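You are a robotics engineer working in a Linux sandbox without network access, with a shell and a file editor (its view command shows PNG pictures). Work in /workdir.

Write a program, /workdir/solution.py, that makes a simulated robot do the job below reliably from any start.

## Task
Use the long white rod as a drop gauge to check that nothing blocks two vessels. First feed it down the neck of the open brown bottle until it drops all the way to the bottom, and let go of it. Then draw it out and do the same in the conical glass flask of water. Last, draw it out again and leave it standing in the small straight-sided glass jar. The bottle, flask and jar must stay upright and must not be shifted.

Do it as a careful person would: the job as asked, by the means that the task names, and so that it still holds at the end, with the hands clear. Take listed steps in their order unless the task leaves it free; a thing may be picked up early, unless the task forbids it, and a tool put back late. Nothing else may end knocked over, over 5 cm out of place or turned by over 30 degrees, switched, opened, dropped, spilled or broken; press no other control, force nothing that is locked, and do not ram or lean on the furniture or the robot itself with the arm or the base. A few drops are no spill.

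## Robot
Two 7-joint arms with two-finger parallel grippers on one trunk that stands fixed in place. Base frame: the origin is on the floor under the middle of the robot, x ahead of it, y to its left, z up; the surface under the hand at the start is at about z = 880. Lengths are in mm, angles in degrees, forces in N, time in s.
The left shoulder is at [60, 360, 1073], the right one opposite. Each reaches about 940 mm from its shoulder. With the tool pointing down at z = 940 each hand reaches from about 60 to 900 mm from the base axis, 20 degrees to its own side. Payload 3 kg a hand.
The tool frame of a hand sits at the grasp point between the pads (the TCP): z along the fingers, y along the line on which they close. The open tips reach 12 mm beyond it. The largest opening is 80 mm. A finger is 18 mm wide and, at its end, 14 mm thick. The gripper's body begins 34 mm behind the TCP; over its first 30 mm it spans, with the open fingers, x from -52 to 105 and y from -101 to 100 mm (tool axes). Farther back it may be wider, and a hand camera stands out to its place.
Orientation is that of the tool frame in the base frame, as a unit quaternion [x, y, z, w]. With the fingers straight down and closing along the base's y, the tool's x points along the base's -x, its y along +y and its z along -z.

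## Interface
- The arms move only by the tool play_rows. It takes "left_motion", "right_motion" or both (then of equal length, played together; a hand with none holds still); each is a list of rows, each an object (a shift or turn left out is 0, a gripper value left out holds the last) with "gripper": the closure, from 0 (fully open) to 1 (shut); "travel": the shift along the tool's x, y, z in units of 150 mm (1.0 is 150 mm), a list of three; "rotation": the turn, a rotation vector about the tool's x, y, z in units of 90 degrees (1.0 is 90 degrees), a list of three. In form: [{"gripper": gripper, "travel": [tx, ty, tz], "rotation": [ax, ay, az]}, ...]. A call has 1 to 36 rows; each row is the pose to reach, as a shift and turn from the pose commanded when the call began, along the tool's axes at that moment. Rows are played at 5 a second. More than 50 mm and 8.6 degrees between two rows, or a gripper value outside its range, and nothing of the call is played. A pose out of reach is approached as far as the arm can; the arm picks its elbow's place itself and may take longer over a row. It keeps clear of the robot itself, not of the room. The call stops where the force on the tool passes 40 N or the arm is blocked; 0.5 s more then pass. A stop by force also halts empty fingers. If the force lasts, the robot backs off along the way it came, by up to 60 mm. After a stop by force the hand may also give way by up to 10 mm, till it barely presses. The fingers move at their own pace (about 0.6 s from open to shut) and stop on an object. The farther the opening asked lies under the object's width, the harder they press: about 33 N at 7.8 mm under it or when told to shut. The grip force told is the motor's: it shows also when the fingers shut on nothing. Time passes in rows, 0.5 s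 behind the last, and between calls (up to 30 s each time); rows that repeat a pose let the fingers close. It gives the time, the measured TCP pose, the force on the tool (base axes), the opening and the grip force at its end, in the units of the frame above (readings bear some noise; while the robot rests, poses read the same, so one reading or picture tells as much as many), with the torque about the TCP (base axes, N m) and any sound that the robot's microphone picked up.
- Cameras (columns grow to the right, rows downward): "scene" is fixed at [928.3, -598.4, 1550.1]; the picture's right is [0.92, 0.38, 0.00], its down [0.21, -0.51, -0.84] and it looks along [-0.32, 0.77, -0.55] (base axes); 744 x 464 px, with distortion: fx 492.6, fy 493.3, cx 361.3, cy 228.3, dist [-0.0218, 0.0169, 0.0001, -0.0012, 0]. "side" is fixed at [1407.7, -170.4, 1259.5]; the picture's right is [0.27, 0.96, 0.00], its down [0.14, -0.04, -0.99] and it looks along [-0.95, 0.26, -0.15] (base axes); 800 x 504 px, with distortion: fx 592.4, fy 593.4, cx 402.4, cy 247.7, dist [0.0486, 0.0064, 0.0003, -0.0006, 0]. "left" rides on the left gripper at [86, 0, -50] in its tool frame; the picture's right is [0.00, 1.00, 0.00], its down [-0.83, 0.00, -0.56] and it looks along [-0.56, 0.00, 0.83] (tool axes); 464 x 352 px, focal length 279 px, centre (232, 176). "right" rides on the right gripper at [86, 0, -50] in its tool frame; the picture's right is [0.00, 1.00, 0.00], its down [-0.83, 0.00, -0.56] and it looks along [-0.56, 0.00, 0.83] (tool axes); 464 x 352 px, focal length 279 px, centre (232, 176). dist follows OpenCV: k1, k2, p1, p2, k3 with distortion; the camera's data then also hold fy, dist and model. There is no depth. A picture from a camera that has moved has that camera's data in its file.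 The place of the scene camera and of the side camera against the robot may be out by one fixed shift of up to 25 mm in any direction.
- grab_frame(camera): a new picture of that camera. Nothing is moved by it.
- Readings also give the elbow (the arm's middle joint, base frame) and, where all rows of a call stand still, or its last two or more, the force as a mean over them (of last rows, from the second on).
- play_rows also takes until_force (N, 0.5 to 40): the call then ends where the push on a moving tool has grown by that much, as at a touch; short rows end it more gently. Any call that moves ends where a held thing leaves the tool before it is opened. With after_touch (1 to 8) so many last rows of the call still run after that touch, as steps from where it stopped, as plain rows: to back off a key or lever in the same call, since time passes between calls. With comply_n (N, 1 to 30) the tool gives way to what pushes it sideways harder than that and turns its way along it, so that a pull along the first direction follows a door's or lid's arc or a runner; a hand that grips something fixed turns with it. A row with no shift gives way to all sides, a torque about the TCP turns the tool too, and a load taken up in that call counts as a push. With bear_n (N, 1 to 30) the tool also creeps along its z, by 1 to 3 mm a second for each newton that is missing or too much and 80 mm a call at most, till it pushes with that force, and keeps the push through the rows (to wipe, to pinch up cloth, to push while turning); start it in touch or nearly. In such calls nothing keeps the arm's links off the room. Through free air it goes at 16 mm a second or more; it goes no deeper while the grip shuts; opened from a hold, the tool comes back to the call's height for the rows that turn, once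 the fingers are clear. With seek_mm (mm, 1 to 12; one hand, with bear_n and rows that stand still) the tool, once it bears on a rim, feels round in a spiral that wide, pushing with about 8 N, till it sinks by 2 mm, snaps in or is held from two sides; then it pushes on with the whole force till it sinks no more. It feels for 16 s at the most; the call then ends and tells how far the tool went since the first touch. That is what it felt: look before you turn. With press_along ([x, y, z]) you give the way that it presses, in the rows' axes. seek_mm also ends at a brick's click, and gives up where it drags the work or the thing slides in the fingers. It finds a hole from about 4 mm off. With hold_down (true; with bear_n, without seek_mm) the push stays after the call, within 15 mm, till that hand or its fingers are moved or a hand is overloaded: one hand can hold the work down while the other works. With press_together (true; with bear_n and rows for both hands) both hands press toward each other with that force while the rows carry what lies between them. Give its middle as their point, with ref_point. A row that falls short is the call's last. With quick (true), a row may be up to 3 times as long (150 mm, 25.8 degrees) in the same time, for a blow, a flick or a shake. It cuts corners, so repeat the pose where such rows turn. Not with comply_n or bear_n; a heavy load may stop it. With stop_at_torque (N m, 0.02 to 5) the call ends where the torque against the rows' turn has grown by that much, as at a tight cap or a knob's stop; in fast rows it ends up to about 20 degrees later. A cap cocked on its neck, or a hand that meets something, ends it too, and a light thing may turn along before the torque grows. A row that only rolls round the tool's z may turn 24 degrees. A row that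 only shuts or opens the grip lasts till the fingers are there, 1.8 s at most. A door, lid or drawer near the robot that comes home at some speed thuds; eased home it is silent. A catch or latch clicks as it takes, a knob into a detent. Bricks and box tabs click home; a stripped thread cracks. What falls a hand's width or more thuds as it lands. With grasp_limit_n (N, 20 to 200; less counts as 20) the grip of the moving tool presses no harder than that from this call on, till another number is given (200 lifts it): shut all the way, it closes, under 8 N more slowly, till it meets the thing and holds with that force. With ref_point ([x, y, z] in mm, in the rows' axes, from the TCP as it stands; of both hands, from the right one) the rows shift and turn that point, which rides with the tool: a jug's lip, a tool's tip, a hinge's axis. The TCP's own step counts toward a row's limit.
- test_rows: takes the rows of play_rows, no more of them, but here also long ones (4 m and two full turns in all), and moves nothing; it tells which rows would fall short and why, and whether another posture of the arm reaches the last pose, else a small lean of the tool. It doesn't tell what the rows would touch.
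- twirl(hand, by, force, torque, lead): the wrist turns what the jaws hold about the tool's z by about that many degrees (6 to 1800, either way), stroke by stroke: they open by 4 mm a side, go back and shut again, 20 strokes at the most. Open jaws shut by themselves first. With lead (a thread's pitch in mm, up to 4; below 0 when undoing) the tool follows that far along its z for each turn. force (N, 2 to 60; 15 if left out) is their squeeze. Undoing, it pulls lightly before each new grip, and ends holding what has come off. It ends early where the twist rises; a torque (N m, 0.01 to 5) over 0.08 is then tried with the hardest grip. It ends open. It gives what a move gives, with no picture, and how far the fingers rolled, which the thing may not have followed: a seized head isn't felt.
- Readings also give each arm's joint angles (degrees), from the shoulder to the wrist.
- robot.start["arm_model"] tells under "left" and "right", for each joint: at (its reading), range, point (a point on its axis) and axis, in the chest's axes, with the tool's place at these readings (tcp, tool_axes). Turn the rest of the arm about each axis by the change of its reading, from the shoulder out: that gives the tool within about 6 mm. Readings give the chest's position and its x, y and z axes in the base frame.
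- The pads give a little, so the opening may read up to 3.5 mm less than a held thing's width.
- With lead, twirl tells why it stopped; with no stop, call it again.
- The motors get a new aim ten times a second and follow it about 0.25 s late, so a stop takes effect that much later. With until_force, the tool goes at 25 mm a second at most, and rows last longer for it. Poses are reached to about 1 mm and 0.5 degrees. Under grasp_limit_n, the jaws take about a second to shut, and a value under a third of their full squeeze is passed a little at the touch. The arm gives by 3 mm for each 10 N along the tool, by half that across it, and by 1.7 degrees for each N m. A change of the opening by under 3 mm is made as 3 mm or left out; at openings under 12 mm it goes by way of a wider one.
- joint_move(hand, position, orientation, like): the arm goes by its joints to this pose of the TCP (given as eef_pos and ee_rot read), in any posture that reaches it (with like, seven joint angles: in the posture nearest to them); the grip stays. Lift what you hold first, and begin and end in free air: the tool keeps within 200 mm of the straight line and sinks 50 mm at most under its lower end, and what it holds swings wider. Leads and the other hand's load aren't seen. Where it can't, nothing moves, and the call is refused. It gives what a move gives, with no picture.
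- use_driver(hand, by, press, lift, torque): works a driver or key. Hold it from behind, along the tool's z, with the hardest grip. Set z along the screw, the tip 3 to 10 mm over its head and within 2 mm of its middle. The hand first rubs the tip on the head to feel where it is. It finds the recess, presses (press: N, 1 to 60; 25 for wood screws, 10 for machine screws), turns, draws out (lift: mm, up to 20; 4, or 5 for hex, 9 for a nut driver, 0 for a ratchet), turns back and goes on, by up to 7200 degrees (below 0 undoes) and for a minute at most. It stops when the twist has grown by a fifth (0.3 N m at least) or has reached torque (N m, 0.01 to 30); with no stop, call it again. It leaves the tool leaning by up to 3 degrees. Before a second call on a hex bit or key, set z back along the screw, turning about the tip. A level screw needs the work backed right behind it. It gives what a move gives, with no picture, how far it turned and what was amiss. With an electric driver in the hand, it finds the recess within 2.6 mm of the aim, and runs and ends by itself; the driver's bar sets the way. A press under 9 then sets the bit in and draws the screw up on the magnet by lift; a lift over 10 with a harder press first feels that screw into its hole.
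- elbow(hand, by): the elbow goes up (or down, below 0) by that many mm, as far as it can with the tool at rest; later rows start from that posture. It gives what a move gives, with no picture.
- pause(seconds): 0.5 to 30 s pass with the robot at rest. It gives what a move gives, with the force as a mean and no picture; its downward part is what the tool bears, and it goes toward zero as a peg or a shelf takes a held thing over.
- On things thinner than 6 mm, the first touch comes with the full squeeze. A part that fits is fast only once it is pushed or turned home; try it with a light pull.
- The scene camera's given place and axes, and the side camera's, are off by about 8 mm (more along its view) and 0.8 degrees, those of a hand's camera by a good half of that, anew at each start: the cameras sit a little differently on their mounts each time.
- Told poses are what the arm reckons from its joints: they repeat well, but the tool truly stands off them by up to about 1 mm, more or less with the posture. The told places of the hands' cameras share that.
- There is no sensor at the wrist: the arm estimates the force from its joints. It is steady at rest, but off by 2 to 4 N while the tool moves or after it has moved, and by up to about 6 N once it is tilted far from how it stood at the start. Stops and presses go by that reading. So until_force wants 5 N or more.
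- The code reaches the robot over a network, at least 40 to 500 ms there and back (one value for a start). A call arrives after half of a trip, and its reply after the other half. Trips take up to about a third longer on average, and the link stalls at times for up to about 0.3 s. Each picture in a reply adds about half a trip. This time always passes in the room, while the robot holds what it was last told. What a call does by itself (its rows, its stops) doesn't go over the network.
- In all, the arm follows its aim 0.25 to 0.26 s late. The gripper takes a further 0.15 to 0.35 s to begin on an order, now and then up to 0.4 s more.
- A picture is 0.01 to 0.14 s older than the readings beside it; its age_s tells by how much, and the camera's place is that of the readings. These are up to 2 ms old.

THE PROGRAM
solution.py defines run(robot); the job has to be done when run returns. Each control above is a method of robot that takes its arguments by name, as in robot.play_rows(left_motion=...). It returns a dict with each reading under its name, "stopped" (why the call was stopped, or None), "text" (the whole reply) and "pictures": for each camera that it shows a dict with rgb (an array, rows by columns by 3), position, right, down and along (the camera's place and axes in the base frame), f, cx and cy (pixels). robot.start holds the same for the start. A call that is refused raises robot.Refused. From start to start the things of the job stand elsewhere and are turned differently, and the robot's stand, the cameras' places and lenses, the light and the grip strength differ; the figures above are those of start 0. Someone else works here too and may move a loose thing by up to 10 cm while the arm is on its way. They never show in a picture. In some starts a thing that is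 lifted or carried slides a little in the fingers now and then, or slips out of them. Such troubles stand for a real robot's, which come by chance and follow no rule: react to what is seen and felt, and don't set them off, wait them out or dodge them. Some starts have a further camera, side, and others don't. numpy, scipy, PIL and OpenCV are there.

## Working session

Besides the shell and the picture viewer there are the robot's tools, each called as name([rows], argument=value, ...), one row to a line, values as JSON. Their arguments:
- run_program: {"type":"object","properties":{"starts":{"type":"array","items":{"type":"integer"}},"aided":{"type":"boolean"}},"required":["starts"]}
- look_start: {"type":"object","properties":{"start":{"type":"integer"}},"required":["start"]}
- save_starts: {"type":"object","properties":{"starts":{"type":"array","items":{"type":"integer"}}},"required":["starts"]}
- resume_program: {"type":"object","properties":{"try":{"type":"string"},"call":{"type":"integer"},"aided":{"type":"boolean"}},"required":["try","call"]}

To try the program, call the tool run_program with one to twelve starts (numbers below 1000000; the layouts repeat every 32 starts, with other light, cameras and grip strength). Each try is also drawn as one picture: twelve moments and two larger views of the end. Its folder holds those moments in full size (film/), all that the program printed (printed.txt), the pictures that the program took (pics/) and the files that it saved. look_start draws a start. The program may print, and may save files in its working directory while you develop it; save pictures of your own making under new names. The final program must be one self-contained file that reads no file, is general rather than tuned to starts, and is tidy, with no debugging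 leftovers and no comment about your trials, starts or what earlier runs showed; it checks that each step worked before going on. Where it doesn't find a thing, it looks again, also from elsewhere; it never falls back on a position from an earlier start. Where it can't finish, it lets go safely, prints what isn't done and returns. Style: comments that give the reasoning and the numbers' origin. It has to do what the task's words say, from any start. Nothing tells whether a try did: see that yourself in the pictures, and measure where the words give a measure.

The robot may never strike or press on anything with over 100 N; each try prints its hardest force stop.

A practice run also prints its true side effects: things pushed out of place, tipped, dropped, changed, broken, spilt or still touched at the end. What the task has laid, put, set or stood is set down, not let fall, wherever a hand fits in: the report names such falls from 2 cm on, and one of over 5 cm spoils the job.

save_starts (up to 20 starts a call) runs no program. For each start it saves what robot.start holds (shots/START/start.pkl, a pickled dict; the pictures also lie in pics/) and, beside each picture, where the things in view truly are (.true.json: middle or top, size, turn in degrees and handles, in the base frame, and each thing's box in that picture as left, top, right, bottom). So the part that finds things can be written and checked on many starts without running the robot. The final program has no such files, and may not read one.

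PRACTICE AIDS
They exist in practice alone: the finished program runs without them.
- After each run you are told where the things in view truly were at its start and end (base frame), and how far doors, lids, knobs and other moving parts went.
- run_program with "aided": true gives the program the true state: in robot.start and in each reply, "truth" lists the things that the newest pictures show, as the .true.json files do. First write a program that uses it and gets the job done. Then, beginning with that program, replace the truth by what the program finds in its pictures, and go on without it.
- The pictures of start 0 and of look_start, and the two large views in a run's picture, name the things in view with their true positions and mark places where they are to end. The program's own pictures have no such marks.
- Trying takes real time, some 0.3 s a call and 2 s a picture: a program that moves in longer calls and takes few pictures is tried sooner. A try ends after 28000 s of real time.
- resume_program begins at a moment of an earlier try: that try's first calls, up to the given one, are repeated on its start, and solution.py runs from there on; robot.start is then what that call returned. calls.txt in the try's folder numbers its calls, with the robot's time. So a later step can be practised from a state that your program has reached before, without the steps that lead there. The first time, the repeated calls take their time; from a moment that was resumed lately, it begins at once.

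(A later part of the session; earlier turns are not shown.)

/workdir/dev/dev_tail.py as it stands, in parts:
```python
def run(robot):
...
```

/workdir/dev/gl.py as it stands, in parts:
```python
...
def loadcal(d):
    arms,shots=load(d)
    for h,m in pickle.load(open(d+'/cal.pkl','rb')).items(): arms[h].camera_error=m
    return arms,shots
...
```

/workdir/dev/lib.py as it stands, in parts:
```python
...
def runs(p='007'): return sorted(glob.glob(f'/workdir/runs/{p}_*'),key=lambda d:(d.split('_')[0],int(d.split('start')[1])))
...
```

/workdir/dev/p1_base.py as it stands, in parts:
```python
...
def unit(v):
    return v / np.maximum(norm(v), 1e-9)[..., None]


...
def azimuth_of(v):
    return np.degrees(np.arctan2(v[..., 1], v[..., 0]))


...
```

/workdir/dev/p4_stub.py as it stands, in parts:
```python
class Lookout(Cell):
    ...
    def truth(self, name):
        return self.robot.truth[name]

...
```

```bash
cd /workdir; cat dev/p5_job.py
```

```text
# ------------------------------------------------------------------------------- the job

class Job(Lookout):
    """Picking up, passing over, feeding in and drawing out."""

    def headings(self, arm, vessel):
        """Directions in which a hand may point at a vessel, and a cost for each."""
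        off = np.arange(-90.0, 91.0, 15.0)
        return azimuth_of(vessel.foot - arm.shoulder) + off, 0.4 * (off / 60) ** 2

    @staticmethod
    def stroke(vessel, lean_high, lean_low):
        """Tips and axes of the rod from over the mouth down to the bottom, its axis always
        through the middle of the neck. A lean is the sideways run for 1 mm of height."""
        share = np.linspace(0, 1, 5)[:, None]
        height = vessel.height + HOVER + share * (vessel.floor - vessel.height - HOVER)
        up = lean_high[:, None] + share * (lean_low - lean_high)[:, None] + Z
        return vessel.at(vessel.neck) + (height - vessel.neck) * up, -unit(up)

    @staticmethod
    def leaning_axis(vessel, tip, toward):
        """Axis of a rod that stands on `tip` and leans to within 3.5 mm of the rim, so that
        it has next to no way to fall, and falls to a known side."""
        return unit(tip - vessel.at(vessel.height) - (vessel.bore - ROD_RADIUS - 3.5) * toward)

    def feed_paths(self, arm, held, vessel):
        """Ways to feed the rod in. Leaning it toward the hand gains reach, but narrows the neck."""
        directions, turn_cost = self.headings(arm, vessel)
        index, tilt = grid(np.arange(len(directions)), (3.0, 7.0, 11.0))
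        azimuth = directions[index]
        lean = -heading(azimuth) * np.tan(np.radians(tilt))[:, None]
        tip, axis = self.stroke(vessel, lean, lean)
        last = self.leaning_axis(vessel, tip[:, -1], -heading(azimuth))
        tip, axis = np.hstack([tip, tip[:, -1:]]), np.hstack([axis, last[:, None]])
        q, cost = self.rate(arm, *hold_pose(held, tip, axis, heading(azimuth + 90)[:, None]),
                            opening=AJAR, rod=False, partner=False)
        # The other hand has to watch from the side, which is easier if it comes from there.
        across = heading(azimuth - azimuth_of(vessel.foot - self.other(arm).shoulder))[:, 0]
        return q, cost + turn_cost[index] + 0.12 * (tilt - 3) + 0.5 * across ** 2, azimuth, lean

    def feed_cost(self, arm, held, vessel):
        return self.feed_paths(arm, held, vessel)[1].min()

    def draw_poses(self, vessel, held, azimuth, tilt):
        """Tool poses for taking the standing rod: short of it, on it, and out of the vessel."""
        top, tip = self.resting
        centred = (vessel.at(vessel.neck) - tip) * (1, 1, 0) / (vessel.neck - vessel.floor)
        lean = -heading(azimuth) * np.tan(np.radians(tilt))[:, None]
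        tips, axes = self.stroke(vessel, lean, np.broadcast_to(centred, lean.shape))
        tips, axes = tips[:, [4, 4, 4, 3, 2, 1, 0]], axes[:, [4, 4, 4, 3, 2, 1, 0]]
        tips[:, :2], axes[:, :2] = tip, unit(tip - top)
        tips[:, 2] += 4 * Z
        pos, rot = hold_pose(held, tips, axes, heading(azimuth + 90)[:, None])
        pos[:, 0] -= 50 * rot[:, 0, :, 2]
        return pos, rot

    def draw_out(self, vessel, goal):
        """Take the rod out of `vessel`, if possible with a grip that also serves for `goal`."""
        plans = []
        onward = {(arm, slant): self.feed_cost(arm, slanted_grip(slant), goal)
                  for arm in self.arms for slant in SLANTS}
        passed_on = min(onward.values()) + 3
        for arm, slant in onward:
            directions, turn_cost = self.headings(arm, vessel)
            index, tilt = grid(np.arange(len(directions)), (0.0, 6.0, 11.0))
            q, cost = self.rate(arm, *self.draw_poses(vessel, slanted_grip(slant), directions[index], tilt),
                                opening=AJAR, rod=False, partner=False)
            cost += turn_cost[index] + 0.08 * tilt + min(onward[arm, slant], passed_on)
            plans.append((cost, q, arm, slant, directions[index], tilt))
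        cost, q, arm, slant, azimuth, tilt = min(plans, key=lambda plan: plan[0].min())
        self.park(self.other(arm))
        self.jaws(arm, AJAR)
        best = self.travel_best(arm, q, cost)
        self.confirm_standing(arm, vessel)
        pos, rot = (p[0] for p in self.draw_poses(vessel, slanted_grip(slant), azimuth[[best]], tilt[[best]]))
        if self.glide(arm, pos[:2], rot[:2], 25, touch=True):
            raise Trouble("the hand met something on its way to the rod")
        self.grip(arm, self.resting)
        self.glide(arm, pos[2], rot[2], 15)
        self.glide(arm, pos[3:], rot[3:], 50)

    def grip(self, arm, rod):
        """Shut the fingers on the rod, whose ends are `rod`."""
        self.jaws(arm, 0)
        # The pads give by up to 3.5 mm.
        if not ROD_RADIUS < arm.opening < 2 * ROD_RADIUS + 3:
            self.jaws(arm, AJAR)
            raise Trouble("the fingers did not close on the rod")
        held = (rod - arm.pos) @ arm.rot * (1, 0, 1)
        self.holder, self.held, self.resting = arm, held[np.argsort(norm(held))], None

    def pick_poses(self, spot, way, tilt):
        """Tool poses high over, near over and on the lying rod. The finger's lower corner,
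        9 mm off its middle, ends level with the rod's underside."""
        axis = unit(self.resting[1] - self.resting[0])
        jaw = unit(np.cross(Z, axis)) * way[:, None]
        down = unit(np.cross(np.cross(axis, -Z), axis))
        angle = np.radians(tilt)[:, None]
        rot = frame(down * np.cos(angle) + axis * np.sin(angle), jaw)
        low = (along(self.resting, spot) - rot[:, :, 2] * (FINGER_TIP - ROD_RADIUS)
               - down * (9 * np.abs(np.sin(angle)) + (FINGER_TIP - ROD_RADIUS) * 0 + ROD_RADIUS * (np.cos(angle) - 1)))
        return low[:, None] + np.outer((160, 70, 0), Z), np.repeat(rot[:, None], 3, 1)

    def pick_up(self, goal):
        """Pinch the lying rod off the bench, best with the hand that will not feed it."""
        spot, way, tilt = grid((25.0, 45, 70, 100, 130, 155, 175), (-1, 1), (0.0, -15, 15, -30, 30))
        feeding = {arm: min(self.feed_cost(arm, slanted_grip(s), goal) for s in SLANTS) for arm in self.arms}
        plans = []
        for arm in self.arms:
            q, cost = self.rate(arm, *self.pick_poses(spot, way, tilt), opening=AJAR, rod=False, partner=False)
            # Nearer the middle the rod pries less at the pads, nearer an end it is easier to pass on.
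            cost += np.abs(tilt) / 8 + ((np.abs(spot - ROD_LENGTH / 2) - 45) / 50) ** 2
            plans.append((cost + min(feeding[self.other(arm)], feeding[arm] + 3), q, arm))
        cost, q, arm = min(plans, key=lambda plan: plan[0].min())
        self.park(self.other(arm))
        self.jaws(arm, AJAR)
        best = [self.travel_best(arm, q, cost)]
        pos, rot = (p[0] for p in self.pick_poses(spot[best], way[best], tilt[best]))
        self.glide(arm, pos[1], rot[1], 100)
        self.confirm_lying(arm)
        pos, rot = (p[0] for p in self.pick_poses(spot[best], way[best], tilt[best]))
        # The tips pass the rod's middle by only 4 mm, so the bench is found by touch.
        if self.glide(arm, pos[2] + 7 * Z, rot[2], 25, touch=True):
            raise Trouble("the hand met something on its way down to the rod")
        if not self.shift(arm, -14 * Z, 5, touch=True):
            raise Trouble("the fingers did not find the bench")
        self.shift(arm, 1.5 * Z, 5)
        self.grip(arm, self.resting)
        self.shift(arm, pos[0] - pos[2], 70)

    def pass_over(self, goal):
        """Give the rod to the other hand, which takes the free end with a grip fit for `goal`."""
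        giver, taker = self.holder, self.other(self.holder)
        slant = min(SLANTS, key=lambda s: (self.feed_cost(taker, slanted_grip(s), goal), abs(s - 40)))
        grip = slanted_grip(slant)
        # Meeting places are drawn between the vessels, so that there is bench under them.
        count = 500
        shares = self.random.dirichlet(np.ones(len(self.on_bench)) / 2, count)
        middle = shares @ self.on_bench + np.outer(self.random.uniform(190, 300, count), Z)
        axis = heading(azimuth_of(taker.shoulder - giver.shoulder) + self.random.uniform(-50, 50, count),
                       self.random.uniform(-25, 25, count))
        jaws = unit(np.cross(axis, self.random.normal(size=(6, count, 3))))

        def taking(rod_top, rod_axis, jaw):
            pos, rot = hold_pose(grip, rod_top, -rod_axis, jaw)
            return np.stack([pos - 50 * rot[..., 2], pos], -2), np.stack([rot, rot], -3)

        def best_roll(arm, pos, rot):
            q, cost = self.rate(arm, pos.reshape(-1, *pos.shape[2:]), rot.reshape(-1, *rot.shape[2:]),
                                opening=AJAR, rod=False, partner=False)
            roll = cost.reshape(-1, count).argmin(0)
            pick = roll * count + np.arange(count)
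            return q[pick], cost[pick], roll

        half = axis * ROD_LENGTH / 2
        pos, rot = hold_pose(self.held, middle + half, axis, jaws[:3])
        q_give, cost, _ = best_roll(giver, np.stack([pos, pos - 50 * rot[..., 2]], -2), np.stack([rot, rot], -3))
        q_take, take_cost, roll = best_roll(taker, *taking(middle - half, axis, jaws[3:]))
        apart = np.minimum.reduce([ball_gap(*giver.balls(q_give[:, i], AJAR), *taker.balls(q_take[:, k], AJAR))
                                   for i, k in ((0, 0), (0, 1), (1, 1))])
        cost += take_cost + np.where(apart < 20, np.inf, np.maximum(0, 1 - apart / 70)) + (middle[:, 2] - self.bench) / 200
        self.park(taker)
        best = self.travel_best(giver, q_give, cost)
        jaw = jaws[3 + roll[best], best]
        self.check_held()
        self.jaws(taker, AJAR)
        top, tip = self.carried()
        pos, rot = taking(top, unit(tip - top), jaw)
        self.travel_best(taker, *self.rate(taker, pos[None, :1], rot[None, :1], q_take[best, 0]))
        self.confirm_held(taker)
        top, tip = self.carried()
        if self.glide(taker, *taking(top, unit(tip - top), jaw), 25, touch=True):
            raise Trouble("the hands met on the way to the rod")
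        self.grip(taker, self.carried())
        self.jaws(giver, AJAR)
        self.shift(giver, -50 * giver.rot[:, 2], 50)
        self.park(giver)

    def grip_suits(self, vessel):
        """Whether the holder can feed the rod as it has it now, with no better offer from the
        other hand."""
        axis = unit(self.held[1] - self.held[0])
        below_top = -self.held[0] @ axis
        if not (20 < np.degrees(np.arctan2(axis[0], axis[2])) < 62 and 12 < below_top < GRIP_BELOW_TOP + 8):
            return False
        own = self.feed_cost(self.holder, self.held, vessel)
        other = min(self.feed_cost(self.other(self.holder), slanted_grip(s), vessel) for s in SLANTS)
        return np.isfinite(own) and own < other + 4

    def feed(self, vessel):
        """Feed the held rod down to the vessel's bottom and let go of it."""
        arm = self.holder
        self.park(self.other(arm))
        q, cost, azimuth, lean = self.feed_paths(arm, self.held, vessel)
        best = self.travel_best(arm, q, cost)
        azimuth, lean, jaw = azimuth[best], lean[[best]], heading(azimuth[best] + 90)
        self.check_held(vessel)
        tip, axis = (p[0] for p in self.stroke(vessel, lean, lean))
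        self.glide(arm, *hold_pose(self.held, tip[0], axis[0], jaw), 40)
        if self.glide(arm, *hold_pose(self.held, tip[-1] + 8 * Z, axis[-1], jaw), 25, touch=True):
            raise Trouble(f"the rod met something above the bottom of the {vessel.name}")
        if not self.shift(arm, -18 * Z, 5, touch=True):
            raise Trouble(f"the rod did not reach the bottom of the {vessel.name}")
        self.shift(arm, 2 * Z, 5)
        tip = self.carried()[1]
        self.glide(arm, *hold_pose(self.held, tip, self.leaning_axis(vessel, tip, -heading(azimuth)), jaw), 20)
        self.resting, self.holder = self.carried(), None
        self.jaws(arm, AJAR)
        self.shift(arm, -50 * arm.rot[:, 2], 50)

    def recover(self):
        for arm in self.arms:
            if arm is self.holder:
                top, tip = self.carried()
                rise = self.bench + 145 + HOVER - tip[2]
                if rise > 0 and top[2] > tip[2] + 150:
                    self.shift(arm, rise * (top - tip) / (top - tip)[2], 50)
            else:
                self.jaws(arm, AJAR)
                if self.gap(arm, arm.q[None])[0] < 25:
                    self.shift(arm, -50 * arm.rot[:, 2], 50)
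        if self.holder is None:
            self.call("pause", seconds=2)
            for arm in self.arms:
                self.look([arm], self.on_bench[3:], 500, lambda az, el: ((el - 55) / 15) ** 2, "recover")
            self.find_all()
            if self.resting[0, 2] < self.resting[1, 2]:
                self.resting = self.resting[::-1]

    def work(self):
        self.survey()
        for vessel in self.vessels:
            for attempt in range(4):
                try:
                    if self.holder is None:
                        if self.resting[0, 2] < self.bench + 100:
                            self.pick_up(vessel)
                        else:
                            self.draw_out(min(self.vessels, key=lambda v: norm(v.foot - self.resting[1])), vessel)
                    for _ in range(3):
                        if self.grip_suits(vessel):
                            break
                        self.pass_over(vessel)
                    self.feed(vessel)
                    self.look_standing(vessel)
                    break
                except Trouble as trouble:
                    print(len(self.robot.log), vessel.name, trouble)
                    self.recover()
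            else:
                return
        for arm in self.arms:
            self.park(arm)
```

```bash
cd /workdir/dev; for f in lib.py cal.py cal2.py gl.py gl2.py rod.py rod2.py fake.py tr.sh; do echo "#### $f"; cat $f; done
```

```text
#### lib.py
import sys,pickle,glob,os,time,types,numpy as np,cv2
sys.path[:0]=['/workdir','/workdir/dev']
from mont import mont
S=types.ModuleType('S')
def build(parts=('p1_base','p2_sight')):
    for p in parts: exec(compile(open(f'/workdir/dev/{p}.py').read(),p,'exec'),S.__dict__)
build()
NAMES=("lab bottle","conical flask","rod jar")
def true_rod(t):
    t=t["white stirring rod"]; a,b=np.radians(t["yaw"]-90),np.radians(t["tilt"])
    d=np.array([np.cos(a)*np.sin(b),np.sin(a)*np.sin(b),np.cos(b)])
    return np.array(t["centre"])+np.outer((100,-100),d)
def load(d,cal=True):
    D=pickle.load(open(d+'/log.pkl','rb')); st=D['start']
    arms={h:S.Arm(h,st) for h in('left','right')}
    for a in arms.values(): a.camera_error=np.zeros(6)
    if cal and os.path.exists(d+'/ref.pkl'):
        for h,m in pickle.load(open(d+'/ref.pkl','rb')).items(): arms[h].camera_error=m
    def balls():
        b=[a.balls(a.q[None],a.opening) for a in arms.values()]
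        return np.vstack([x[0][0] for x in b]),np.concatenate([x[1] for x in b])
    T0=dict(D['log'][min(20,len(D['log'])-1)]['truth']); T0.update({t['name']:t for t in st.get('truth',[])})
    shots=[]
    def add(h,pic,tag,truth,state,n):
        s=S.Shot(arms[h],pic,arms['left' if h=='right' else 'right']); s.tool=(arms[h].pos,arms[h].rot,arms[h].opening); s.tag=tag; s.truth=truth; s.state=state; s.rgb=pic['rgb']; s.n=n; s.run=os.path.basename(d)
        s.feet=[np.array(truth.get(k,T0.get(k))['centre'][:2]+[880.]) for k in NAMES] if truth else None; shots.append(s)
    for h in arms: add(h,st['pictures'][h],'start',T0,None,0)
    for n,e in enumerate(D['log']):
        if e['name']=='grab_frame':
            for h,(p,r,q,o) in e['state']['arms'].items(): arms[h].pos,arms[h].rot,arms[h].q,arms[h].opening=p,r,q,o
            h=e['kw']['camera']; add(h,e['rep']['pictures'][h],e['tag'],{**T0,**e['truth']},e['state'],n+1)
    return arms,shots
def runs(p='007'): return sorted(glob.glob(f'/workdir/runs/{p}_*'),key=lambda d:(d.split('_')[0],int(d.split('start')[1])))
def save(ims,cols,labels=None,f='/tmp/m.png'): cv2.imwrite(f,mont(ims,cols,labels)[:,:,::-1])
#### cal.py
from lib import *
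from scipy.optimize import least_squares
Z=S.Z; unit=S.unit; norm=S.norm; dot=S.dot
def marks(profile,rings,step):
    out=[]
    for (z0,r0),(z1,r1) in zip(profile[:-1],profile[1:]):
        n=int((z1-z0)//step)
        out+=[(z0+f*(z1-z0),r0+f*(r1-r0),(r1-r0)/(z1-z0),s,0) for f in (np.arange(n)+.5)/max(n,1) for s in(-1,1)]
    for z,r,a0,a1 in rings:
        n=int(np.radians(a1-a0)*r/step)
        out+=[(z,r,0,0,np.radians(a0+f*(a1-a0))) for f in (np.arange(n)+.5)/n]
    return np.array(out)
def outline(M,feet,eye):
    z,r,slope,side,angle=M.T
    v=(eye-feet)[...,None,:]
    graze=np.clip((r+slope*(v[...,2]-z))/norm(v[...,:2]),-1,1)
    th=np.arctan2(v[...,1],v[...,0])+angle+side*np.arccos(graze)
    out=np.stack([np.cos(th),np.sin(th),0*th],-1)
    P=feet[...,None,:]+r[:,None]*out+z[:,None]*Z
    T=np.where(side[:,None]==0,out[...,[1,0,2]]*(-1,1,0),slope[:,None]*out+Z)
    return P,T
def silhouette(prof,M,foot,eye):
    P,T=outline(M,foot,eye)
    zs=np.linspace(0,prof[-1,0],137)
    Q=eye+((foot[2]+zs-eye[2])/(P[:,2:]-eye[2]))[...,None]*(P-eye)[:,None]
    return M[(np.interp(zs,*prof.T)-norm((Q-foot)[...,:2])).max(1)<0.12]
def dark_score(shots,feet):
    tot=np.zeros(len(feet)); cnt=np.zeros(len(feet))
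    for s in shots:
        k=np.flatnonzero(s.shows(feet+70*Z))
        light=np.log(cv2.GaussianBlur(s.grey,(0,0),1.5)+10)
        side=unit(np.cross(Z,feet[k]-s.eye))[:,None]
        z=np.array([20,50,80,125.]*2)[:,None]; sg=np.repeat([-1,1],4)[:,None]; r=np.array([35,35,35,18.]*2)[:,None]
        pin,d=s.project(feet[k,None]+z*Z+sg*(r-12)*side); pout,d=s.project(feet[k,None]+z*Z+sg*(r+12)*side)
        ok=s.sees(pout,d)&s.sees(pin,d)
        c=np.tanh(s.sample(light,pout)-s.sample(light,pin))
        tot[k]+=(c*ok).mean(1); cnt[k]+=ok.mean(1)
    return tot/(cnt+1)
def calibrate(arms,shots,foot,prof,fixed=None,ranges=(10,6,3,2),verbose=False):
    M0=marks(prof,[(z,r,-180,180) for z,r in prof],4)
    x=np.zeros(16); sg=np.r_[[3,3,6,.35,.35,.35]*2,20,20,.5,.5]
    if fixed is not None: sg[12:14]=fixed
    def put(x):
        for a,m in zip(arms.values(),x[:12].reshape(2,6)): a.camera_error=m
        return foot+[x[12],x[13],0]
    for rg in ranges:
        f=put(x); obs=[]
        for s in shots:
            if not s.shows(f+70*Z): continue
            M=silhouette(prof,M0,f,s.eye); P,T=outline(M,f,s.eye); uv,d=s.project(P)
            t=unit(s.project(P+T)[0]-uv); n=t[:,::-1]*(-1,1)
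            n*=np.sign(dot(n,uv-s.project(f+M[:,:1]*Z)[0]))[:,None]
            offs=np.arange(-rg,rg+.01,.1); line=uv[:,None]+offs[:,None]*n[:,None]
            sm=cv2.GaussianBlur(s.grey,(0,0),.7)
            G=s.sample(sm,line+.7*n[:,None])-s.sample(sm,line-.7*n[:,None])
            # centroid of the peak
            W=np.maximum(0,G-.7*G.max(1,keepdims=True))*(np.abs(offs-offs[G.argmax(1)][:,None])<1.5)
            ok=(G.max(1)>12)&s.sees(line[:,0],d)&s.sees(line[:,-1],d)&(np.abs(offs[G.argmax(1)])<rg-.2)
            if ok.sum()>15: obs.append((s,M[ok],uv[ok]+n[ok]*((W[ok]@offs)/W[ok].sum(1))[:,None],n[ok]))
        def res(x):
            f=put(x); r=[]
            for s,M,uv,n in obs:
                e=dot(s.project(outline(M,f,s.eye)[0])[0]-uv,n)-x[14+(s.arm.name=='right')]
                r.append(np.tanh(e/(rg/4))*(rg/4)*np.sqrt(WT/len(e)))
            return np.concatenate(r+[x/sg])
        sol=least_squares(res,x,x_scale=sg,max_nfev=12); x=sol.x
    f=put(x)
    e=[dot(s.project(outline(M,f,s.eye)[0])[0]-uv,n)-x[14+(s.arm.name=='right')] for s,M,uv,n in obs]
    return f,x,[round(float(np.median(np.abs(a))),2) for a in e]
WT=100
if __name__=='__main__':
  prof=S.make_vessels()[0].profile
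  gx,gy=S.grid(np.arange(100,1200,8.),np.arange(-1000,1000,8.)); feet=np.c_[gx,gy,gx*0+880]
  for d in runs():
    arms,shots=load(d,False); t=time.time()
    sv=[s for s in shots if s.tag in('start','survey')]
    sc=dark_score(sv,feet); b=sc.argmax(); tr=shots[0].feet[0]
    second=sc[norm(feet-feet[b])>80].max()
    print(d[-7:],'score %.2f 2nd %.2f'%(sc[b],second),(feet[b]-tr)[:2],end=' ')
    f,x,e=calibrate(arms,[s for s in shots if s.tag in('start','survey','calib')],feet[b],prof)
    print((f-tr)[:2].round(1),'t %.1f'%(time.time()-t),len(e),max(e))
    print('    ',x[:6].round(2),x[6:12].round(2),x[14:].round(2))
    pickle.dump(dict(left=x[:6],right=x[6:12]),open(d+'/cal.pkl','wb'))
    allv=[s for s in shots if norm(s.feet[0]-tr)<1.5]
    f,x,e=calibrate(arms,allv,tr,prof,fixed=.4)
    print('    ',x[:6].round(2),x[6:12].round(2),x[14:].round(2),len(e),max(e))
    pickle.dump(dict(left=x[:6],right=x[6:12]),open(d+'/ref.pkl','wb'))
#### cal2.py
from cal import *
GAMMA=2.2
def lin(g): return cv2.GaussianBlur(((g/255)**GAMMA).astype(np.float32),(0,0),.7)
def dark_edges(s,img,P,T,inside,rg):
    uv,d=s.project(P); n=unit(s.project(P+T)[0]-uv)[:,::-1]*(-1,1)
    n*=np.sign(dot(n,uv-s.project(inside)[0]))[:,None]
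    offs=np.arange(-rg,rg+.01,.1); line=uv[:,None]+offs[:,None]*n[:,None]
    a,b=s.sample(img,line+.7*n[:,None]),s.sample(img,line-.7*n[:,None])
    G=a-b; k=(G/(a+b+.05)).argmax(1)
    G=G*(np.abs(offs-offs[k][:,None])<2)
    W=np.maximum(0,G-.7*G.max(1,keepdims=True))+1e-9
    off=(W@offs)/W.sum(1)
    ok=(G.max(1)>.02)&(np.abs(off)<rg-.3)
    return uv+n*off[:,None],n,ok
def pad(c,o):
    x,zt,yo=c
    P=[];T=[];I=[]
    for sg in(-1,1):
        for y in np.linspace(2,7,6): P.append((x,sg*(o/2+y),zt)); T.append((0,1,0)); I.append((x,sg*(o/2+5),2))
        for z in np.linspace(-4,7,6): P.append((x,sg*(o/2+yo),z)); T.append((0,0,1)); I.append((x,sg*(o/2+5),2))
    return map(np.array,(P,T,I))
def calibrate2(arms,shots,foot,prof,c,fixed=None,ranges=(10,6,3,2),wf=100):
    M0=marks(prof,[(z,r,-180,180) for z,r in prof],4)
    x=np.zeros(16); sg=np.r_[[3,3,6,.35,.35,.35]*2,20,20,.3,.3]
    if fixed is not None: sg[12:14]=fixed
    def put(x):
        for a,m in zip(arms.values(),x[:12].reshape(2,6)): a.camera_error=m
        return foot+[x[12],x[13],0]
    for s in shots: s.lin=lin(s.grey)
    for rg in ranges:
        f=put(x); obs=[]
        for s in shots:
            if not s.shows(f+70*Z): continue
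            M=silhouette(prof,M0,f,s.eye); P,T=outline(M,f,s.eye)
            uv,n,ok=dark_edges(s,s.lin,P,T,f+M[:,:1]*Z,rg); ok&=s.shows(P)
            if ok.sum()>15: obs.append((s,P[ok]-f,1,uv[ok],n[ok],WT))
        for a in arms.values():
            ss=[s for s in shots if s.arm is a and s.tool[2]>79]; s=ss[0]; p,r,o=s.tool
            P,T,I=pad(c,o); P=p+P@r.T
            uv,n,ok=dark_edges(s,np.median([t.lin for t in ss],0),P,T@r.T,p+I@r.T,2.5*rg)
            if ok.any(): obs.append((s,P[ok],0,uv[ok],n[ok],wf))
        def errs(x):
            f=put(x); return [dot(s.project(P+k*f)[0]-uv,n)-x[14+(s.arm.name=='right')] for s,P,k,uv,n,w in obs]
        def res(x):
            return np.concatenate([np.arcsinh(e/(rg/4))*(rg/4)*np.sqrt(o[5]/len(e)) for e,o in zip(errs(x),obs)]+[x/sg])
        sol=least_squares(res,x,x_scale=sg,max_nfev=15); x=sol.x
    return put(x),x,errs(x),sol.cost
if __name__=='__main__':
  prof=S.make_vessels()[0].profile
  data=[load(d,False) for d in runs()]
  for c in [(9,10,9.6),(9,9.7,9.6),(9,10.3,9.6),(9,10,9.3),(9,10,9.9),(8.5,10,9.6),(9.5,10,9.6)]:
    tot=0; X=[]
    for arms,shots in data:
        tr=shots[0].feet[0]
        f,x,e,cost=calibrate2(arms,[s for s in shots if s.tag in('start','survey','calib')],tr,prof,c,fixed=.4)
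        tot+=cost; X.append(x)
    X=np.array(X); print(c,round(tot,1),X[:,:12].reshape(-1,6).mean(0).round(2),X[:,:12].reshape(-1,6).std(0).round(2),X[:,14:].mean().round(2),X[:,14:].std().round(2))
#### gl.py
from cal2 import *
PROF=[np.array(p,float) for p in([(0,32),(4,35),(88,35),(116,18.6),(136,18.6)],[(0,40),(4,42),(108,16.5),(145,16.5)],[(0,32),(4,33),(110,33)])]
RINGS=[[(1,33,-75,75),(136,18.3,-180,180)],[(3,41.5,-75,75),(93,19,-180,180),(144,18.3,-180,180)],[(4,32.4,-80,80),(111,32,-180,180)]]
def score(shots,M,feet,blur,c=1.0):
    tot=np.zeros(len(feet)); cnt=np.zeros(len(feet))
    for s in shots:
        k=np.flatnonzero(s.shows(feet+70*Z))
        if not len(k): continue
        e,seen=s.edges(*outline(M,feet[k],s.eye),blur)
        w=np.minimum(1,500/norm(feet[k]-s.eye))**2
        tot[k]+=w*e.mean(1); cnt[k]+=w*seen.mean(1)
    return tot/(cnt+c)
def loadcal(d):
    arms,shots=load(d)
    for h,m in pickle.load(open(d+'/cal.pkl','rb')).items(): arms[h].camera_error=m
    return arms,shots
if __name__=='__main__':
  xs,ys=np.arange(150,1100,5.),np.arange(-700,1000,5.)
  gx,gy=S.grid(xs,ys); feet=np.c_[gx,gy,gx*0+880]; ims=[]; lab=[]
  for d in runs():
    arms,shots=loadcal(d); t=time.time()
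    sv=[s for s in shots if s.tag in('start','survey')]; tr=shots[0].feet
    print(d[-7:],end=' ')
    for vi in(1,2):
        M=marks(PROF[vi],RINGS[vi],14)
        sc=score(sv,M,feet,1.5); sc2=np.where(norm(feet-tr[0])>60,sc,0)
        near=norm(feet-tr[vi])<15; b=np.where(near,sc,0).argmax(); far=np.where(norm(feet-tr[vi])>40,sc2,0); b2=far.argmax()
        far2=np.where(norm(feet-tr[3-vi])>40,far,0)
        print('| %.2f'%sc[b],(feet[b]-tr[vi])[:2],'2nd %.2f'%far[b2],feet[b2,:2],'3rd %.2f'%far2.max(),end=' ')
        ims.append(cv2.applyColorMap(np.clip(sc.reshape(len(xs),-1)/.4*255,0,255).astype(np.uint8)[::-1,::-1],cv2.COLORMAP_TURBO)[...,::-1].copy()); lab.append(d[-2:])
    print(len(M),'%.1fs'%(time.time()-t))
  save(ims,6,lab)
#### gl2.py
from gl import *
from scipy.ndimage import maximum_filter
def parts(M):
    key=np.where(M[:,3]!=0,M[:,3],10+M[:,0]); u=np.unique(key); A=(key[:,None]==u).astype(float); return A/A.sum(0)
def pscore(shots,M,feet,blur,c=1.0):
    A=parts(M); tot=np.zeros((len(feet),A.shape[1])); cnt=tot.copy()
    for s in shots:
        k=np.flatnonzero(s.shows(feet+70*Z))
        if not len(k): continue
        e,seen=s.edges(*outline(M,feet[k],s.eye),blur)
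        w=np.minimum(1,500/norm(feet[k]-s.eye))[:,None]**2
        tot[k]+=w*(e@A); cnt[k]+=w*(seen@A)
    return tot/(cnt+c)
if __name__=='__main__':
  xs,ys=np.arange(150,1100,5.),np.arange(-700,1000,5.)
  gx,gy=S.grid(xs,ys); feet=np.c_[gx,gy,gx*0+880]
  dx,dy=S.grid(np.arange(-5,5.1,1.),np.arange(-5,5.1,1.)); loc=np.c_[dx,dy,0*dx]
  V=dict(mean=lambda p:p.mean(1),half=lambda p:(p.mean(1)+p.min(1))/2,mn=lambda p:p.min(1))
  for d in runs():
    arms,shots=loadcal(d)
    sv=[s for s in shots if s.tag in('start','survey')]; tr=shots[0].feet
    for vi in(1,2):
        print(d[-7:],vi,end=' ')
        p=pscore(sv,marks(PROF[vi],RINGS[vi],14),feet,1.5); sc=V['half'](p); sc[norm(feet-tr[0])<60]=0
        A=sc.reshape(len(xs),-1); pk=np.flatnonzero((A==maximum_filter(A,7)).ravel()); pk=pk[np.argsort(-sc[pk])[:20]]
        good=norm(feet[pk]-tr[vi])<15; bad=norm(feet[pk]-tr[vi])>30
        print('rank',good.argmax(),'%.2f/%.2f'%(sc[pk][good].max(initial=0),sc[pk][bad].max()),end=' ')
        M=marks(PROF[vi],RINGS[vi],6); F=(feet[pk,None]+loc).reshape(-1,3); p=pscore(sv,M,F,.7)
        for n,fn in V.items():
            v=fn(p).reshape(len(pk),-1); b=v.argmax(); print('|',n,'%.2f/%.2f'%(v.max(1)[good].max(initial=0),v.max(1)[bad].max()),(F[b]-tr[vi])[:2],end=' ')
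        print()
#### rod.py
from gl2 import *
X,Y=S.X,S.Y; along=S.along; grid=S.grid
def bar(shots,rods,distances,blur):
    P=along(rods,distances); axis=unit(rods[...,1:,:]-rods[...,:1,:]); tot=0; cnt=0
    for s in shots:
        side=4*unit(np.cross(axis,P-s.eye))
        (a,sa),(b,sb)=(s.edges(P+k*side,axis,blur) for k in(-1,1)); seen=sa&sb
        tot=tot+seen*((a+b)/2+np.minimum(a,b))/2; cnt=cnt+seen
    return tot,cnt
def line_score(shots,rods,span,blur,step=5):
    ds=np.arange(span[0]+2,span[1],step); t,c=bar(shots,rods,ds,blur)
    return t.sum(-1)/(c.sum(-1)+20/step)
def peak(cands,sc,frac=.93):
    b=sc.argmax(); w=np.maximum(0,sc-frac*abs(sc[b]))+1e-9*(np.arange(len(sc))==b)
    d=np.abs(cands-cands[b]).reshape(len(sc),-1).max(1); w=w*(d<6)
    return np.tensordot(w,cands,1)/w.sum()
def fixlen(r):
    ax=unit(r[...,1,:]-r[...,0,:]); return np.stack([r[...,0,:],r[...,0,:]+200*ax],-2)
def sweep(shots,rod,direction,span,reach,step,blur):
    a,b=grid(*[np.arange(-r,r+.01,step) for r in np.broadcast_to(reach,2)])
    slope=(b-a)/(span[1]-span[0]); off=np.stack([a-slope*span[0],a+slope*(200-span[0])],1)
    c=fixlen(rod+off[...,None]*direction); sc=line_score(shots,c,span,blur)
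    return fixlen(peak(c,sc)),sc.max()
def slide(shots,rod,span,lo,hi):
    ds=np.arange(-80,281.); t,c=bar(shots,rod,ds,.7)
    ins=(ds>span[0]+10)&(ds<span[1]-10)&(c>0)
    if not ins.any(): return rod
    thr=.5*np.median(t[ins]/c[ins]); g=t-thr*c
    if span[1]<200: g=g*(ds<span[1])
    sh=np.arange(lo,hi+1.); W=(ds>=sh[:,None])&(ds<=sh[:,None]+200)
    v=W@g-.02*np.abs(sh)
    return rod+sh[v.argmax()]*unit(rod[1]-rod[0])
def find_lying(shots,cx=(150,1100),cy=(-700,1000)):
    xs,ys=np.arange(*cx,3.),np.arange(*cy,3.); gx,gy=grid(xs,ys); P=np.c_[gx,gy,gx*0+884]
    F=np.zeros((len(P),2)); cnt=np.zeros(len(P))
    for s in shots:
        k=np.flatnonzero(s.shows(P))
        if not len(k): continue
        w=np.minimum(1,500/norm(P[k]-s.eye))**2
        for j,t in enumerate((X,X+Y)): F[k,j]+=w*s.edges(P[k],t,1.0)[0]
        cnt[k]+=w
    F=(F/(cnt+.7)[:,None]).reshape(len(xs),len(ys),2).astype(np.float32)
    u,v=np.meshgrid(np.arange(-132,133,3.),np.arange(-132,133,3.),indexing='ij'); out=[]
    angs=np.radians(np.arange(0,180,3.))
    for a in angs:
        l,t=np.abs(u*np.cos(a)+v*np.sin(a)),np.abs(v*np.cos(a)-u*np.sin(a))
        core=np.clip((5.5-t)/3,0,1); body=core*(l<100); ends=core*(l>106)*(l<130); flank=(l<100)*(t>13)*(t<19)
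        K=body/body.sum()-.8*ends/ends.sum()-.8*flank/flank.sum()
        R=np.maximum(0,F@np.float32([np.cos(2*a),np.sin(2*a)]))
        out.append(cv2.filter2D(R,-1,K.astype(np.float32)).ravel())
    out=np.array(out); return P,out.max(0),angs[out.argmax(0)],(len(xs),len(ys))
def err(rod,tr):
    if norm(rod[0]-tr[0])>norm(rod[0]-tr[1]): tr=tr[::-1]
    ax=unit(tr[1]-tr[0]); e=rod-tr; al=e@ax; return np.r_[norm(e-al[:,None]*ax),al.mean()]
if __name__=='__main__':
  ims=[]
  for d in runs():
    arms,shots=loadcal(d); t=time.time()
    for tags in(('start','survey'),('recover',)):
        sv=[s for s in shots if s.tag in tags][:8 if len(tags)>1 else 2]
        if not sv: continue
        tr=true_rod(sv[-1].truth)
        P,sc,an,sh=find_lying(sv); b=sc.argmax(); far=norm(P-tr.mean(0))>110
        rod=P[b]+np.outer((-100,100),(np.cos(an[b]),np.sin(an[b]),0)); e0=err(rod,tr)
        rod,q=sweep(sv,rod,unit(np.cross(Z,rod[1]-rod[0])),(0,200),6,.75,.7); rod=slide(sv,rod,(0,200),-15,15)
        print(d[-7:],tags[0],'%.2f 2nd %.2f'%(sc[b],sc[far].max()),P[far][sc[far].argmax()][:2],e0.round(1),'->',err(rod,tr).round(1),'%.2f'%q,'%.1fs'%(time.time()-t))
        ims.append(cv2.applyColorMap(np.clip(sc.reshape(sh)/.5*255,0,255).astype(np.uint8)[::-1,::-1],cv2.COLORMAP_TURBO)[...,::-1].copy())
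  save(ims,4)
#### rod2.py
from rod import *
import rod as RD
from collections import defaultdict
np.set_printoptions(precision=2,suppress=True,linewidth=170)
CFG=dict(g0=None,pre=.7)
def edge_field(self,blur):
    key=(blur,CFG['g0'],CFG['pre'])
    if key not in self.fields:
        smooth=cv2.GaussianBlur(self.grey,(0,0),CFG['pre'])
        gx,gy=(cv2.Scharr(smooth,cv2.CV_32F,*d,scale=1/32) for d in((1,0),(0,1)))
        energy=gx**2+gy**2; grain=4*np.median(energy[self.grey<250])+.05
        f=np.dstack([gy**2-gx**2,-2*gx*gy])/(energy+grain)[...,None]
        if CFG['g0']: m=np.sqrt(energy); f=f*(m/(m+CFG['g0']))[...,None]
        self.fields[key]=cv2.GaussianBlur(f,(0,0),blur)
    return self.fields[key]
S.Shot.edge_field=edge_field
def fit_held(shots,pos,rot,held):
    ax=unit(held[1]-held[0]); a0=np.arctan2(ax[0],ax[2]); below=-held[0]@ax
    an,off=grid(a0+np.radians(np.arange(-20,20.1,.6)),np.arange(-9,9.1,1.5))
    d=np.c_[np.sin(an),0*an,np.cos(an)]; n=np.cross(Y,d)
    c=pos+((off[:,None]*n)[:,None]+np.array([-below,200-below])[:,None]*d[:,None])@rot.T
    sc=line_score(shots[:1],c,(0,200),1.0); rod=c[sc.argmax()]
    rod,_=sweep(shots[1:],rod,rot[:,1],(below,200),(1.5,6),.5,.5)
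    rod=slide(shots[:1],rod,(0,200),-25,50)
    rod,q=sweep(shots[:1],rod,unit(np.cross(rot[:,1],rod[1]-rod[0])),(0,200),3,.5,.5)
    return slide(shots[:1],rod,(0,200),-6,6),q
def fit_standing(shots,v,foot):
    def disc(r,st):
        x,y=grid(*[np.arange(-(r//st),r//st+1)*st]*2); k=np.hypot(x,y)<=r; return np.c_[x[k],y[k],0*x[k]]
    rim=foot+v.height*Z+disc(v.bore-2,3); tip=foot+v.floor*Z+disc(v.profile[1,1]-5,6)
    i,k=grid(np.arange(len(rim)),np.arange(len(tip))); c=np.stack([tip[k]+200*unit(rim[i]-tip[k]),tip[k]],1)
    span=(0,200-v.height+v.floor-4)
    sc=line_score(shots,c,span,1.0,7); rod=c[sc.argmax()]
    for _ in range(2):
        for s in shots:
            rod,q=sweep(shots,rod,unit(np.cross(rod[1]-rod[0],rod[0]-s.eye)),span,2.5,.5,.5)
        rod=slide(shots,rod,span,-25,10)
    return rod,min(line_score([s],rod,span,.5) for s in shots)
def evaluate(data,verbose=False):
    R=defaultdict(list); V=S.make_vessels()
    for arms,shots in data:
        for i,s in enumerate(shots):
            tr=true_rod(s.truth); tag=None
            if s.tag=='survey' and shots[i+1].tag!='survey':
                sv=shots[:i+1]; rod=tr+(2,-2,0); rod,q=sweep(sv,rod,unit(np.cross(Z,rod[1]-rod[0])),(0,200),8,.75,.5); rod=slide(sv,rod,(0,200),-15,15); tag='lying'
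            if s.tag=='confirm_lying' and norm(tr.mean(0)-s.state['resting'].mean(0))<3:
                rod=tr+(2,-2,0); rod,q=sweep([s],rod,unit(np.cross(Z,rod[1]-rod[0])),(0,200),8,.75,.5); rod=slide([s],rod,(0,200),-15,15); tag='confirm_lying'
            if s.tag=='check_held':
                p,r,*_=s.state['arms'][s.state['holder']]; rod,q=fit_held([s,shots[i+1]],p,r,s.state['held']); tag='held_feed' if abs(tr[0,2]-tr[1,2])>190 else 'held_pass'
            if s.tag=='standing' and shots[i-1].tag=='standing':
                vi=np.argmin([norm((f-tr.mean(0))[:2]) for f in s.feet]); rod,q=fit_standing([shots[i-1],s],V[vi],s.feet[vi]); tag='standing'
            if tag:
                R[tag].append(np.r_[err(rod,tr),q]); s.fit=rod
                if verbose and (np.abs(R[tag][-1][:3]).max()>5): print(s.run,s.n,tag,R[tag][-1])
    for k,v in R.items():
        v=np.array(v); print('  ',k,len(v),'mean',v.mean(0),'med',np.median(np.abs(v),0),'p90',np.percentile(np.abs(v[:,:3]),90,axis=0),'max',np.abs(v[:,:3]).max(0),'minq %.2f'%v[:,3].min())
if __name__=='__main__':
    data=[loadcal(d) for d in runs()]
    for g0 in(None,4,12):
        CFG['g0']=g0; print(g0); evaluate(data,g0==4)
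        for a,shots in data:
            for s in shots: s.fields={}
#### fake.py
"""Kinematic stand-in for the robot, to try the planner offline."""
import sys,pickle,json,glob,time,numpy as np,importlib
sys.path.insert(0,'/workdir')
from scipy.spatial.transform import Rotation as R
class Refused(Exception): pass
class Fake:
    Refused=Refused
    def __init__(s,n,S):
        s.start=pickle.load(open(f'/workdir/shots/{n}/start.pkl','rb')); s.truth={}
        for f in glob.glob(f'/workdir/shots/{n}/pics/*.true.json'):
            for t in json.load(open(f))['things']: s.truth[t['name']]=t
        s.st={k:v for k,v in s.start.items() if k.startswith(('left_','right_'))}; s.st['stopped']=None
        s.arm={h:S.Arm(h,s.start) for h in('left','right')}; s.n=0; s.job=None; s.minq4=999; s.ev=[]
    def set(s,h,q):
        p,r=s.arm[h].tool(np.array([q])); s.st[h+'_eef_pos']=p[0]; s.st[h+'_ee_rot']=R.from_matrix(r[0]).as_quat(); s.st[h+'_joint angles']=q; s.minq4=min(s.minq4,q[3])
    def joint_move(s,hand,like,**k): s.n+=1; s.set(hand,np.array(like)); return dict(s.st)
    log=[]
    def pause(s,**k): return dict(s.st)
    def grab_frame(s,camera): s.n+=1; return {}
    def play_rows(s,until_force=None,**k):
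        s.n+=1; (n,rows),=k.items(); h=n[:-7]; p0=np.array(s.st[h+'_eef_pos']); r0=R.from_quat(s.st[h+'_ee_rot']); stop=None
        for row in rows:
            if 'gripper' in row: s.st[h+'_opening']=max(7,80*(1-row['gripper'])); continue
            p=p0+r0.apply(np.array(row['travel'])*150); r=(r0*R.from_rotvec(np.array(row['rotation'])*90,degrees=True)).as_matrix()
            q,ok=s.arm[h].solve(p[None],r[None],np.array([s.st[h+'_joint angles']]),20)
            if not ok[0]: s.ev.append('short')
            s.set(h,q[0]); j=s.job
            if until_force:
                if j.holder is j.arms[h=='right']:
                    tip=p+r@j.held[1]; v=min(j.vessels,key=lambda v:np.linalg.norm((v.foot-tip)[:2]))
                    if tip[2]<880+v.floor-1: stop='touch'; break
                elif (p+r@[0,0,12])[2]-9*abs(r[2,0])<879: stop='touch'; break
        j=s.job
        if j.holder: s.truth['white stirring rod']['centre']=(np.array(s.st[j.holder.name+'_eef_pos'])+R.from_quat(s.st[j.holder.name+'_ee_rot']).apply(j.held.mean(0))).tolist()
        return dict(s.st,stopped=stop)
if __name__=='__main__':
    import solution as S, traceback
    for n in map(int,sys.argv[1:]):
        f=Fake(n,S); j=S.Job(f); f.job=j; t=time.time(); ev=f.ev
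        for name in('pass_over','feed','draw_out','pick_up'):
            def wrap(fn,name):
                def g(*a):
                    fn(*a); ev.append(name[:4]+':'+(j.holder.name[0]+str(round(np.degrees(np.arctan2(*(j.held[1]-j.held[0])[[0,2]])))) if j.holder else ''))
                return g
            setattr(j,name,wrap(getattr(j,name),name))
        tb=j.travel_best
        def tbw(arm,q,cost):
            i=tb(arm,q,cost); ev.append(f'{cost[i]:.1f}'+('' if i==cost.argmin() else '*')); return i
        j.travel_best=tbw
        try: j.work(); res='ok'
        except S.Trouble as e: res='TROUBLE '+str(e)+' '+'<'.join(x.name for x in traceback.extract_tb(e.__traceback__)[1:])
        print(n,res,f.n,round(time.time()-t),round(f.minq4),' '.join(ev),flush=True)
#### tr.sh
#!/bin/bash
# tr.sh dir from to
sed -n "$2,$3p" /workdir/runs/$1/trace.txt | sed -e 's/stopped in row \([0-9]*\) ([a-z]* hand): \(.\{30\}\).* p=/STOP r\1 \2 p=/' -e 's/travel<travel_best<//' -e 's/ q=\[[^]]*\]//' -e 's/\.0\b//g' -e 's/joint_move/jm/' -e 's/play_rows/pr/' -e 's/grab_frame/gf/' | cut -c1-260
```

```bash
cd /workdir; cat shots/0/pics/*scene.true.json | head -120; ls runs/007_start0; ls shots/0 shots/0/pics
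```

```text
{"time_s": 0.0, "things": [{"name": "white stirring rod", "centre": [670.0, 103.0, 884.0], "size": [8.0, 8.0, 200.0], "yaw": -30.0, "tilt": 90, "foot_top_z": [880.0, 888.0], "box": [334, 284, 413, 328]}, {"name": "lab bottle", "centre": [730.0, 310.0, 948.0], "size": [70.0, 70.0, 136.0], "yaw": -31.0, "tilt": 0, "foot_top_z": [880.0, 1016.0], "box": [416, 202, 451, 266]}, {"name": "conical flask", "centre": [905.0, -135.0, 952.0], "size": [84.0, 84.0, 145.0], "yaw": 97.0, "tilt": 0, "foot_top_z": [880.0, 1025.0], "box": [436, 373, 493, 468]}, {"name": "rod jar", "centre": [494.0, 37.0, 935.0], "size": [66.0, 66.0, 110.0], "yaw": 158.0, "tilt": 0, "foot_top_z": [880.0, 990.0], "box": [261, 250, 299, 314]}]}cal.pkl
calls.txt
film
film.png
log.pkl
pics
printed.txt
ref.pkl
solution.py
trace.txt
shots/0:
pics
start.pkl

shots/0/pics:
000_left.json
000_left.png
000_left.true.json
000_right.json
000_right.png
000_right.true.json
000_scene.json
000_scene.png
000_scene.true.json
000_side.json
000_side.png
000_side.true.json
```

```bash
cd /workdir/dev; export OMP_NUM_THREADS=1 OPENBLAS_NUM_THREADS=1; cat > /tmp/a.py <<'E'
from rod2 import *
for d in runs()[:3]:
    arms,shots=loadcal(d)
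    for i,s in enumerate(shots):
        t=s.truth['white stirring rod']
        if s.tag=='check_held':
            p,r,*_=s.state['arms'][s.state['holder']]; h=p+s.state['held']@r.T; ax=unit(h[0]-h[1])
            print(s.run[-7:],s.n,s.tag,np.array(t['centre'])-h.mean(0),t['yaw'],t['tilt'],'az %.0f tilt %.0f'%(S.azimuth_of(ax),np.degrees(np.arccos(ax[2]))),t['foot_top_z'],h[:,2])
        if s.tag=='standing' and shots[i-1].tag=='standing':
            h=s.state['resting']; ax=unit(h[0]-h[1])
            print(s.run[-7:],s.n,s.tag,np.array(t['centre'])-h.mean(0),t['yaw'],t['tilt'],'az %.0f tilt %.0f'%(S.azimuth_of(ax),np.degrees(np.arccos(ax[2]))),t['foot_top_z'],h[:,2])
E
cp /tmp/a.py a.py; python a.py
```

```text
_start0 44 check_held [ 0.35  0.84 -0.65] -35.0 93 az -125 tilt 93 [1074.0, 1095.0] [1078.69 1090.62]
_start0 57 check_held [ 0.41  0.07 -0.28] -65.0 177 az 161 tilt 3 [1041.0, 1242.0] [1241.13 1041.44]
_start0 69 standing [-2.42  2.76 -1.45] -64.0 173 az 154 tilt 5 [885.0, 1085.0] [1086.05  886.86]
_start0 81 check_held [ 0.09  0.95 -0.14] 12.0 112 az 110 tilt 68 [1037.0, 1121.0] [1116.94 1041.34]
_start0 98 check_held [-1.04 -0.45 -0.09] -166.0 3 az -133 tilt 3 [1050.0, 1250.0] [1249.96 1050.22]
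_start0 110 standing [-3.13 -1.35 -1.86] -168.0 7 az -144 tilt 6 [884.0, 1083.0] [1085.36  886.37]
_start0 123 check_held [-1.04 -1.23 -1.96] -108.0 2 az -107 tilt 3 [1013.0, 1213.0] [1214.85 1015.07]
_start0 136 standing [-0.67 -1.26 -2.59] -108.0 15 az -107 tilt 15 [888.0, 1084.0] [1084.99  892.2 ]
_start1 44 check_held [ 0.45  0.83 -0.16] -162.0 80 az -62 tilt 100 [1079.0, 1124.0] [1085.17 1119.15]
_start1 59 check_held [-0.23 -0.23 -0.11] -113.0 3 az 159 tilt 3 [1041.0, 1241.0] [1240.97 1041.25]
_start1 71 standing [-2.83  0.96 -0.85] -113.0 7 az 158 tilt 6 [885.0, 1084.0] [1085.3  886.4]
_start1 83 check_held [ 0.05 -0.42  0.23] -148.0 2 az 137 tilt 3 [1050.0, 1250.0] [1249.63 1049.9 ]
_start1 95 standing [-2.55  2.6  -1.34] -147.0 7 az 141 tilt 6 [884.0, 1083.0] [1084.78  885.9 ]
_start1 107 check_held [-0.53  0.49  0.63] -139.0 2 az -144 tilt 3 [1015.0, 1215.0] [1214.24 1014.51]
_start1 119 standing [-1.79 -0.2  -1.37] -139.0 16 az -140 tilt 16 [888.0, 1082.0] [1082.68  890.05]
_start2 43 check_held [-0.11  0.47 -0.75] -148.0 73 az -56 tilt 107 [1059.0, 1124.0] [1063.22 1120.28]
_start2 56 check_held [ 1.54 -0.45  0.18] 98.0 3 az 156 tilt 3 [1041.0, 1242.0] [1240.69 1040.95]
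_start2 68 standing [-1.11  1.88 -0.57] 97.0 8 az 157 tilt 6 [885.0, 1084.0] [1084.96  886.17]
_start2 80 check_held [-0.56 -0.14  0.3 ] 78.0 4 az 154 tilt 3 [1050.0, 1250.0] [1249.55 1049.84]
_start2 92 standing [-2.18  2.15 -2.29] 80.0 7 az 144 tilt 5 [884.0, 1083.0] [1085.89  886.7 ]
_start2 104 check_held [ 0.06 -0.44  0.41] 51.0 3 az 137 tilt 3 [1015.0, 1215.0] [1214.48 1014.7 ]
_start2 116 standing [ 2.83  0.13 -7.7 ] 61.0 27 az 138 tilt 15 [888.0, 1070.0] [1083.23  890.18]
```

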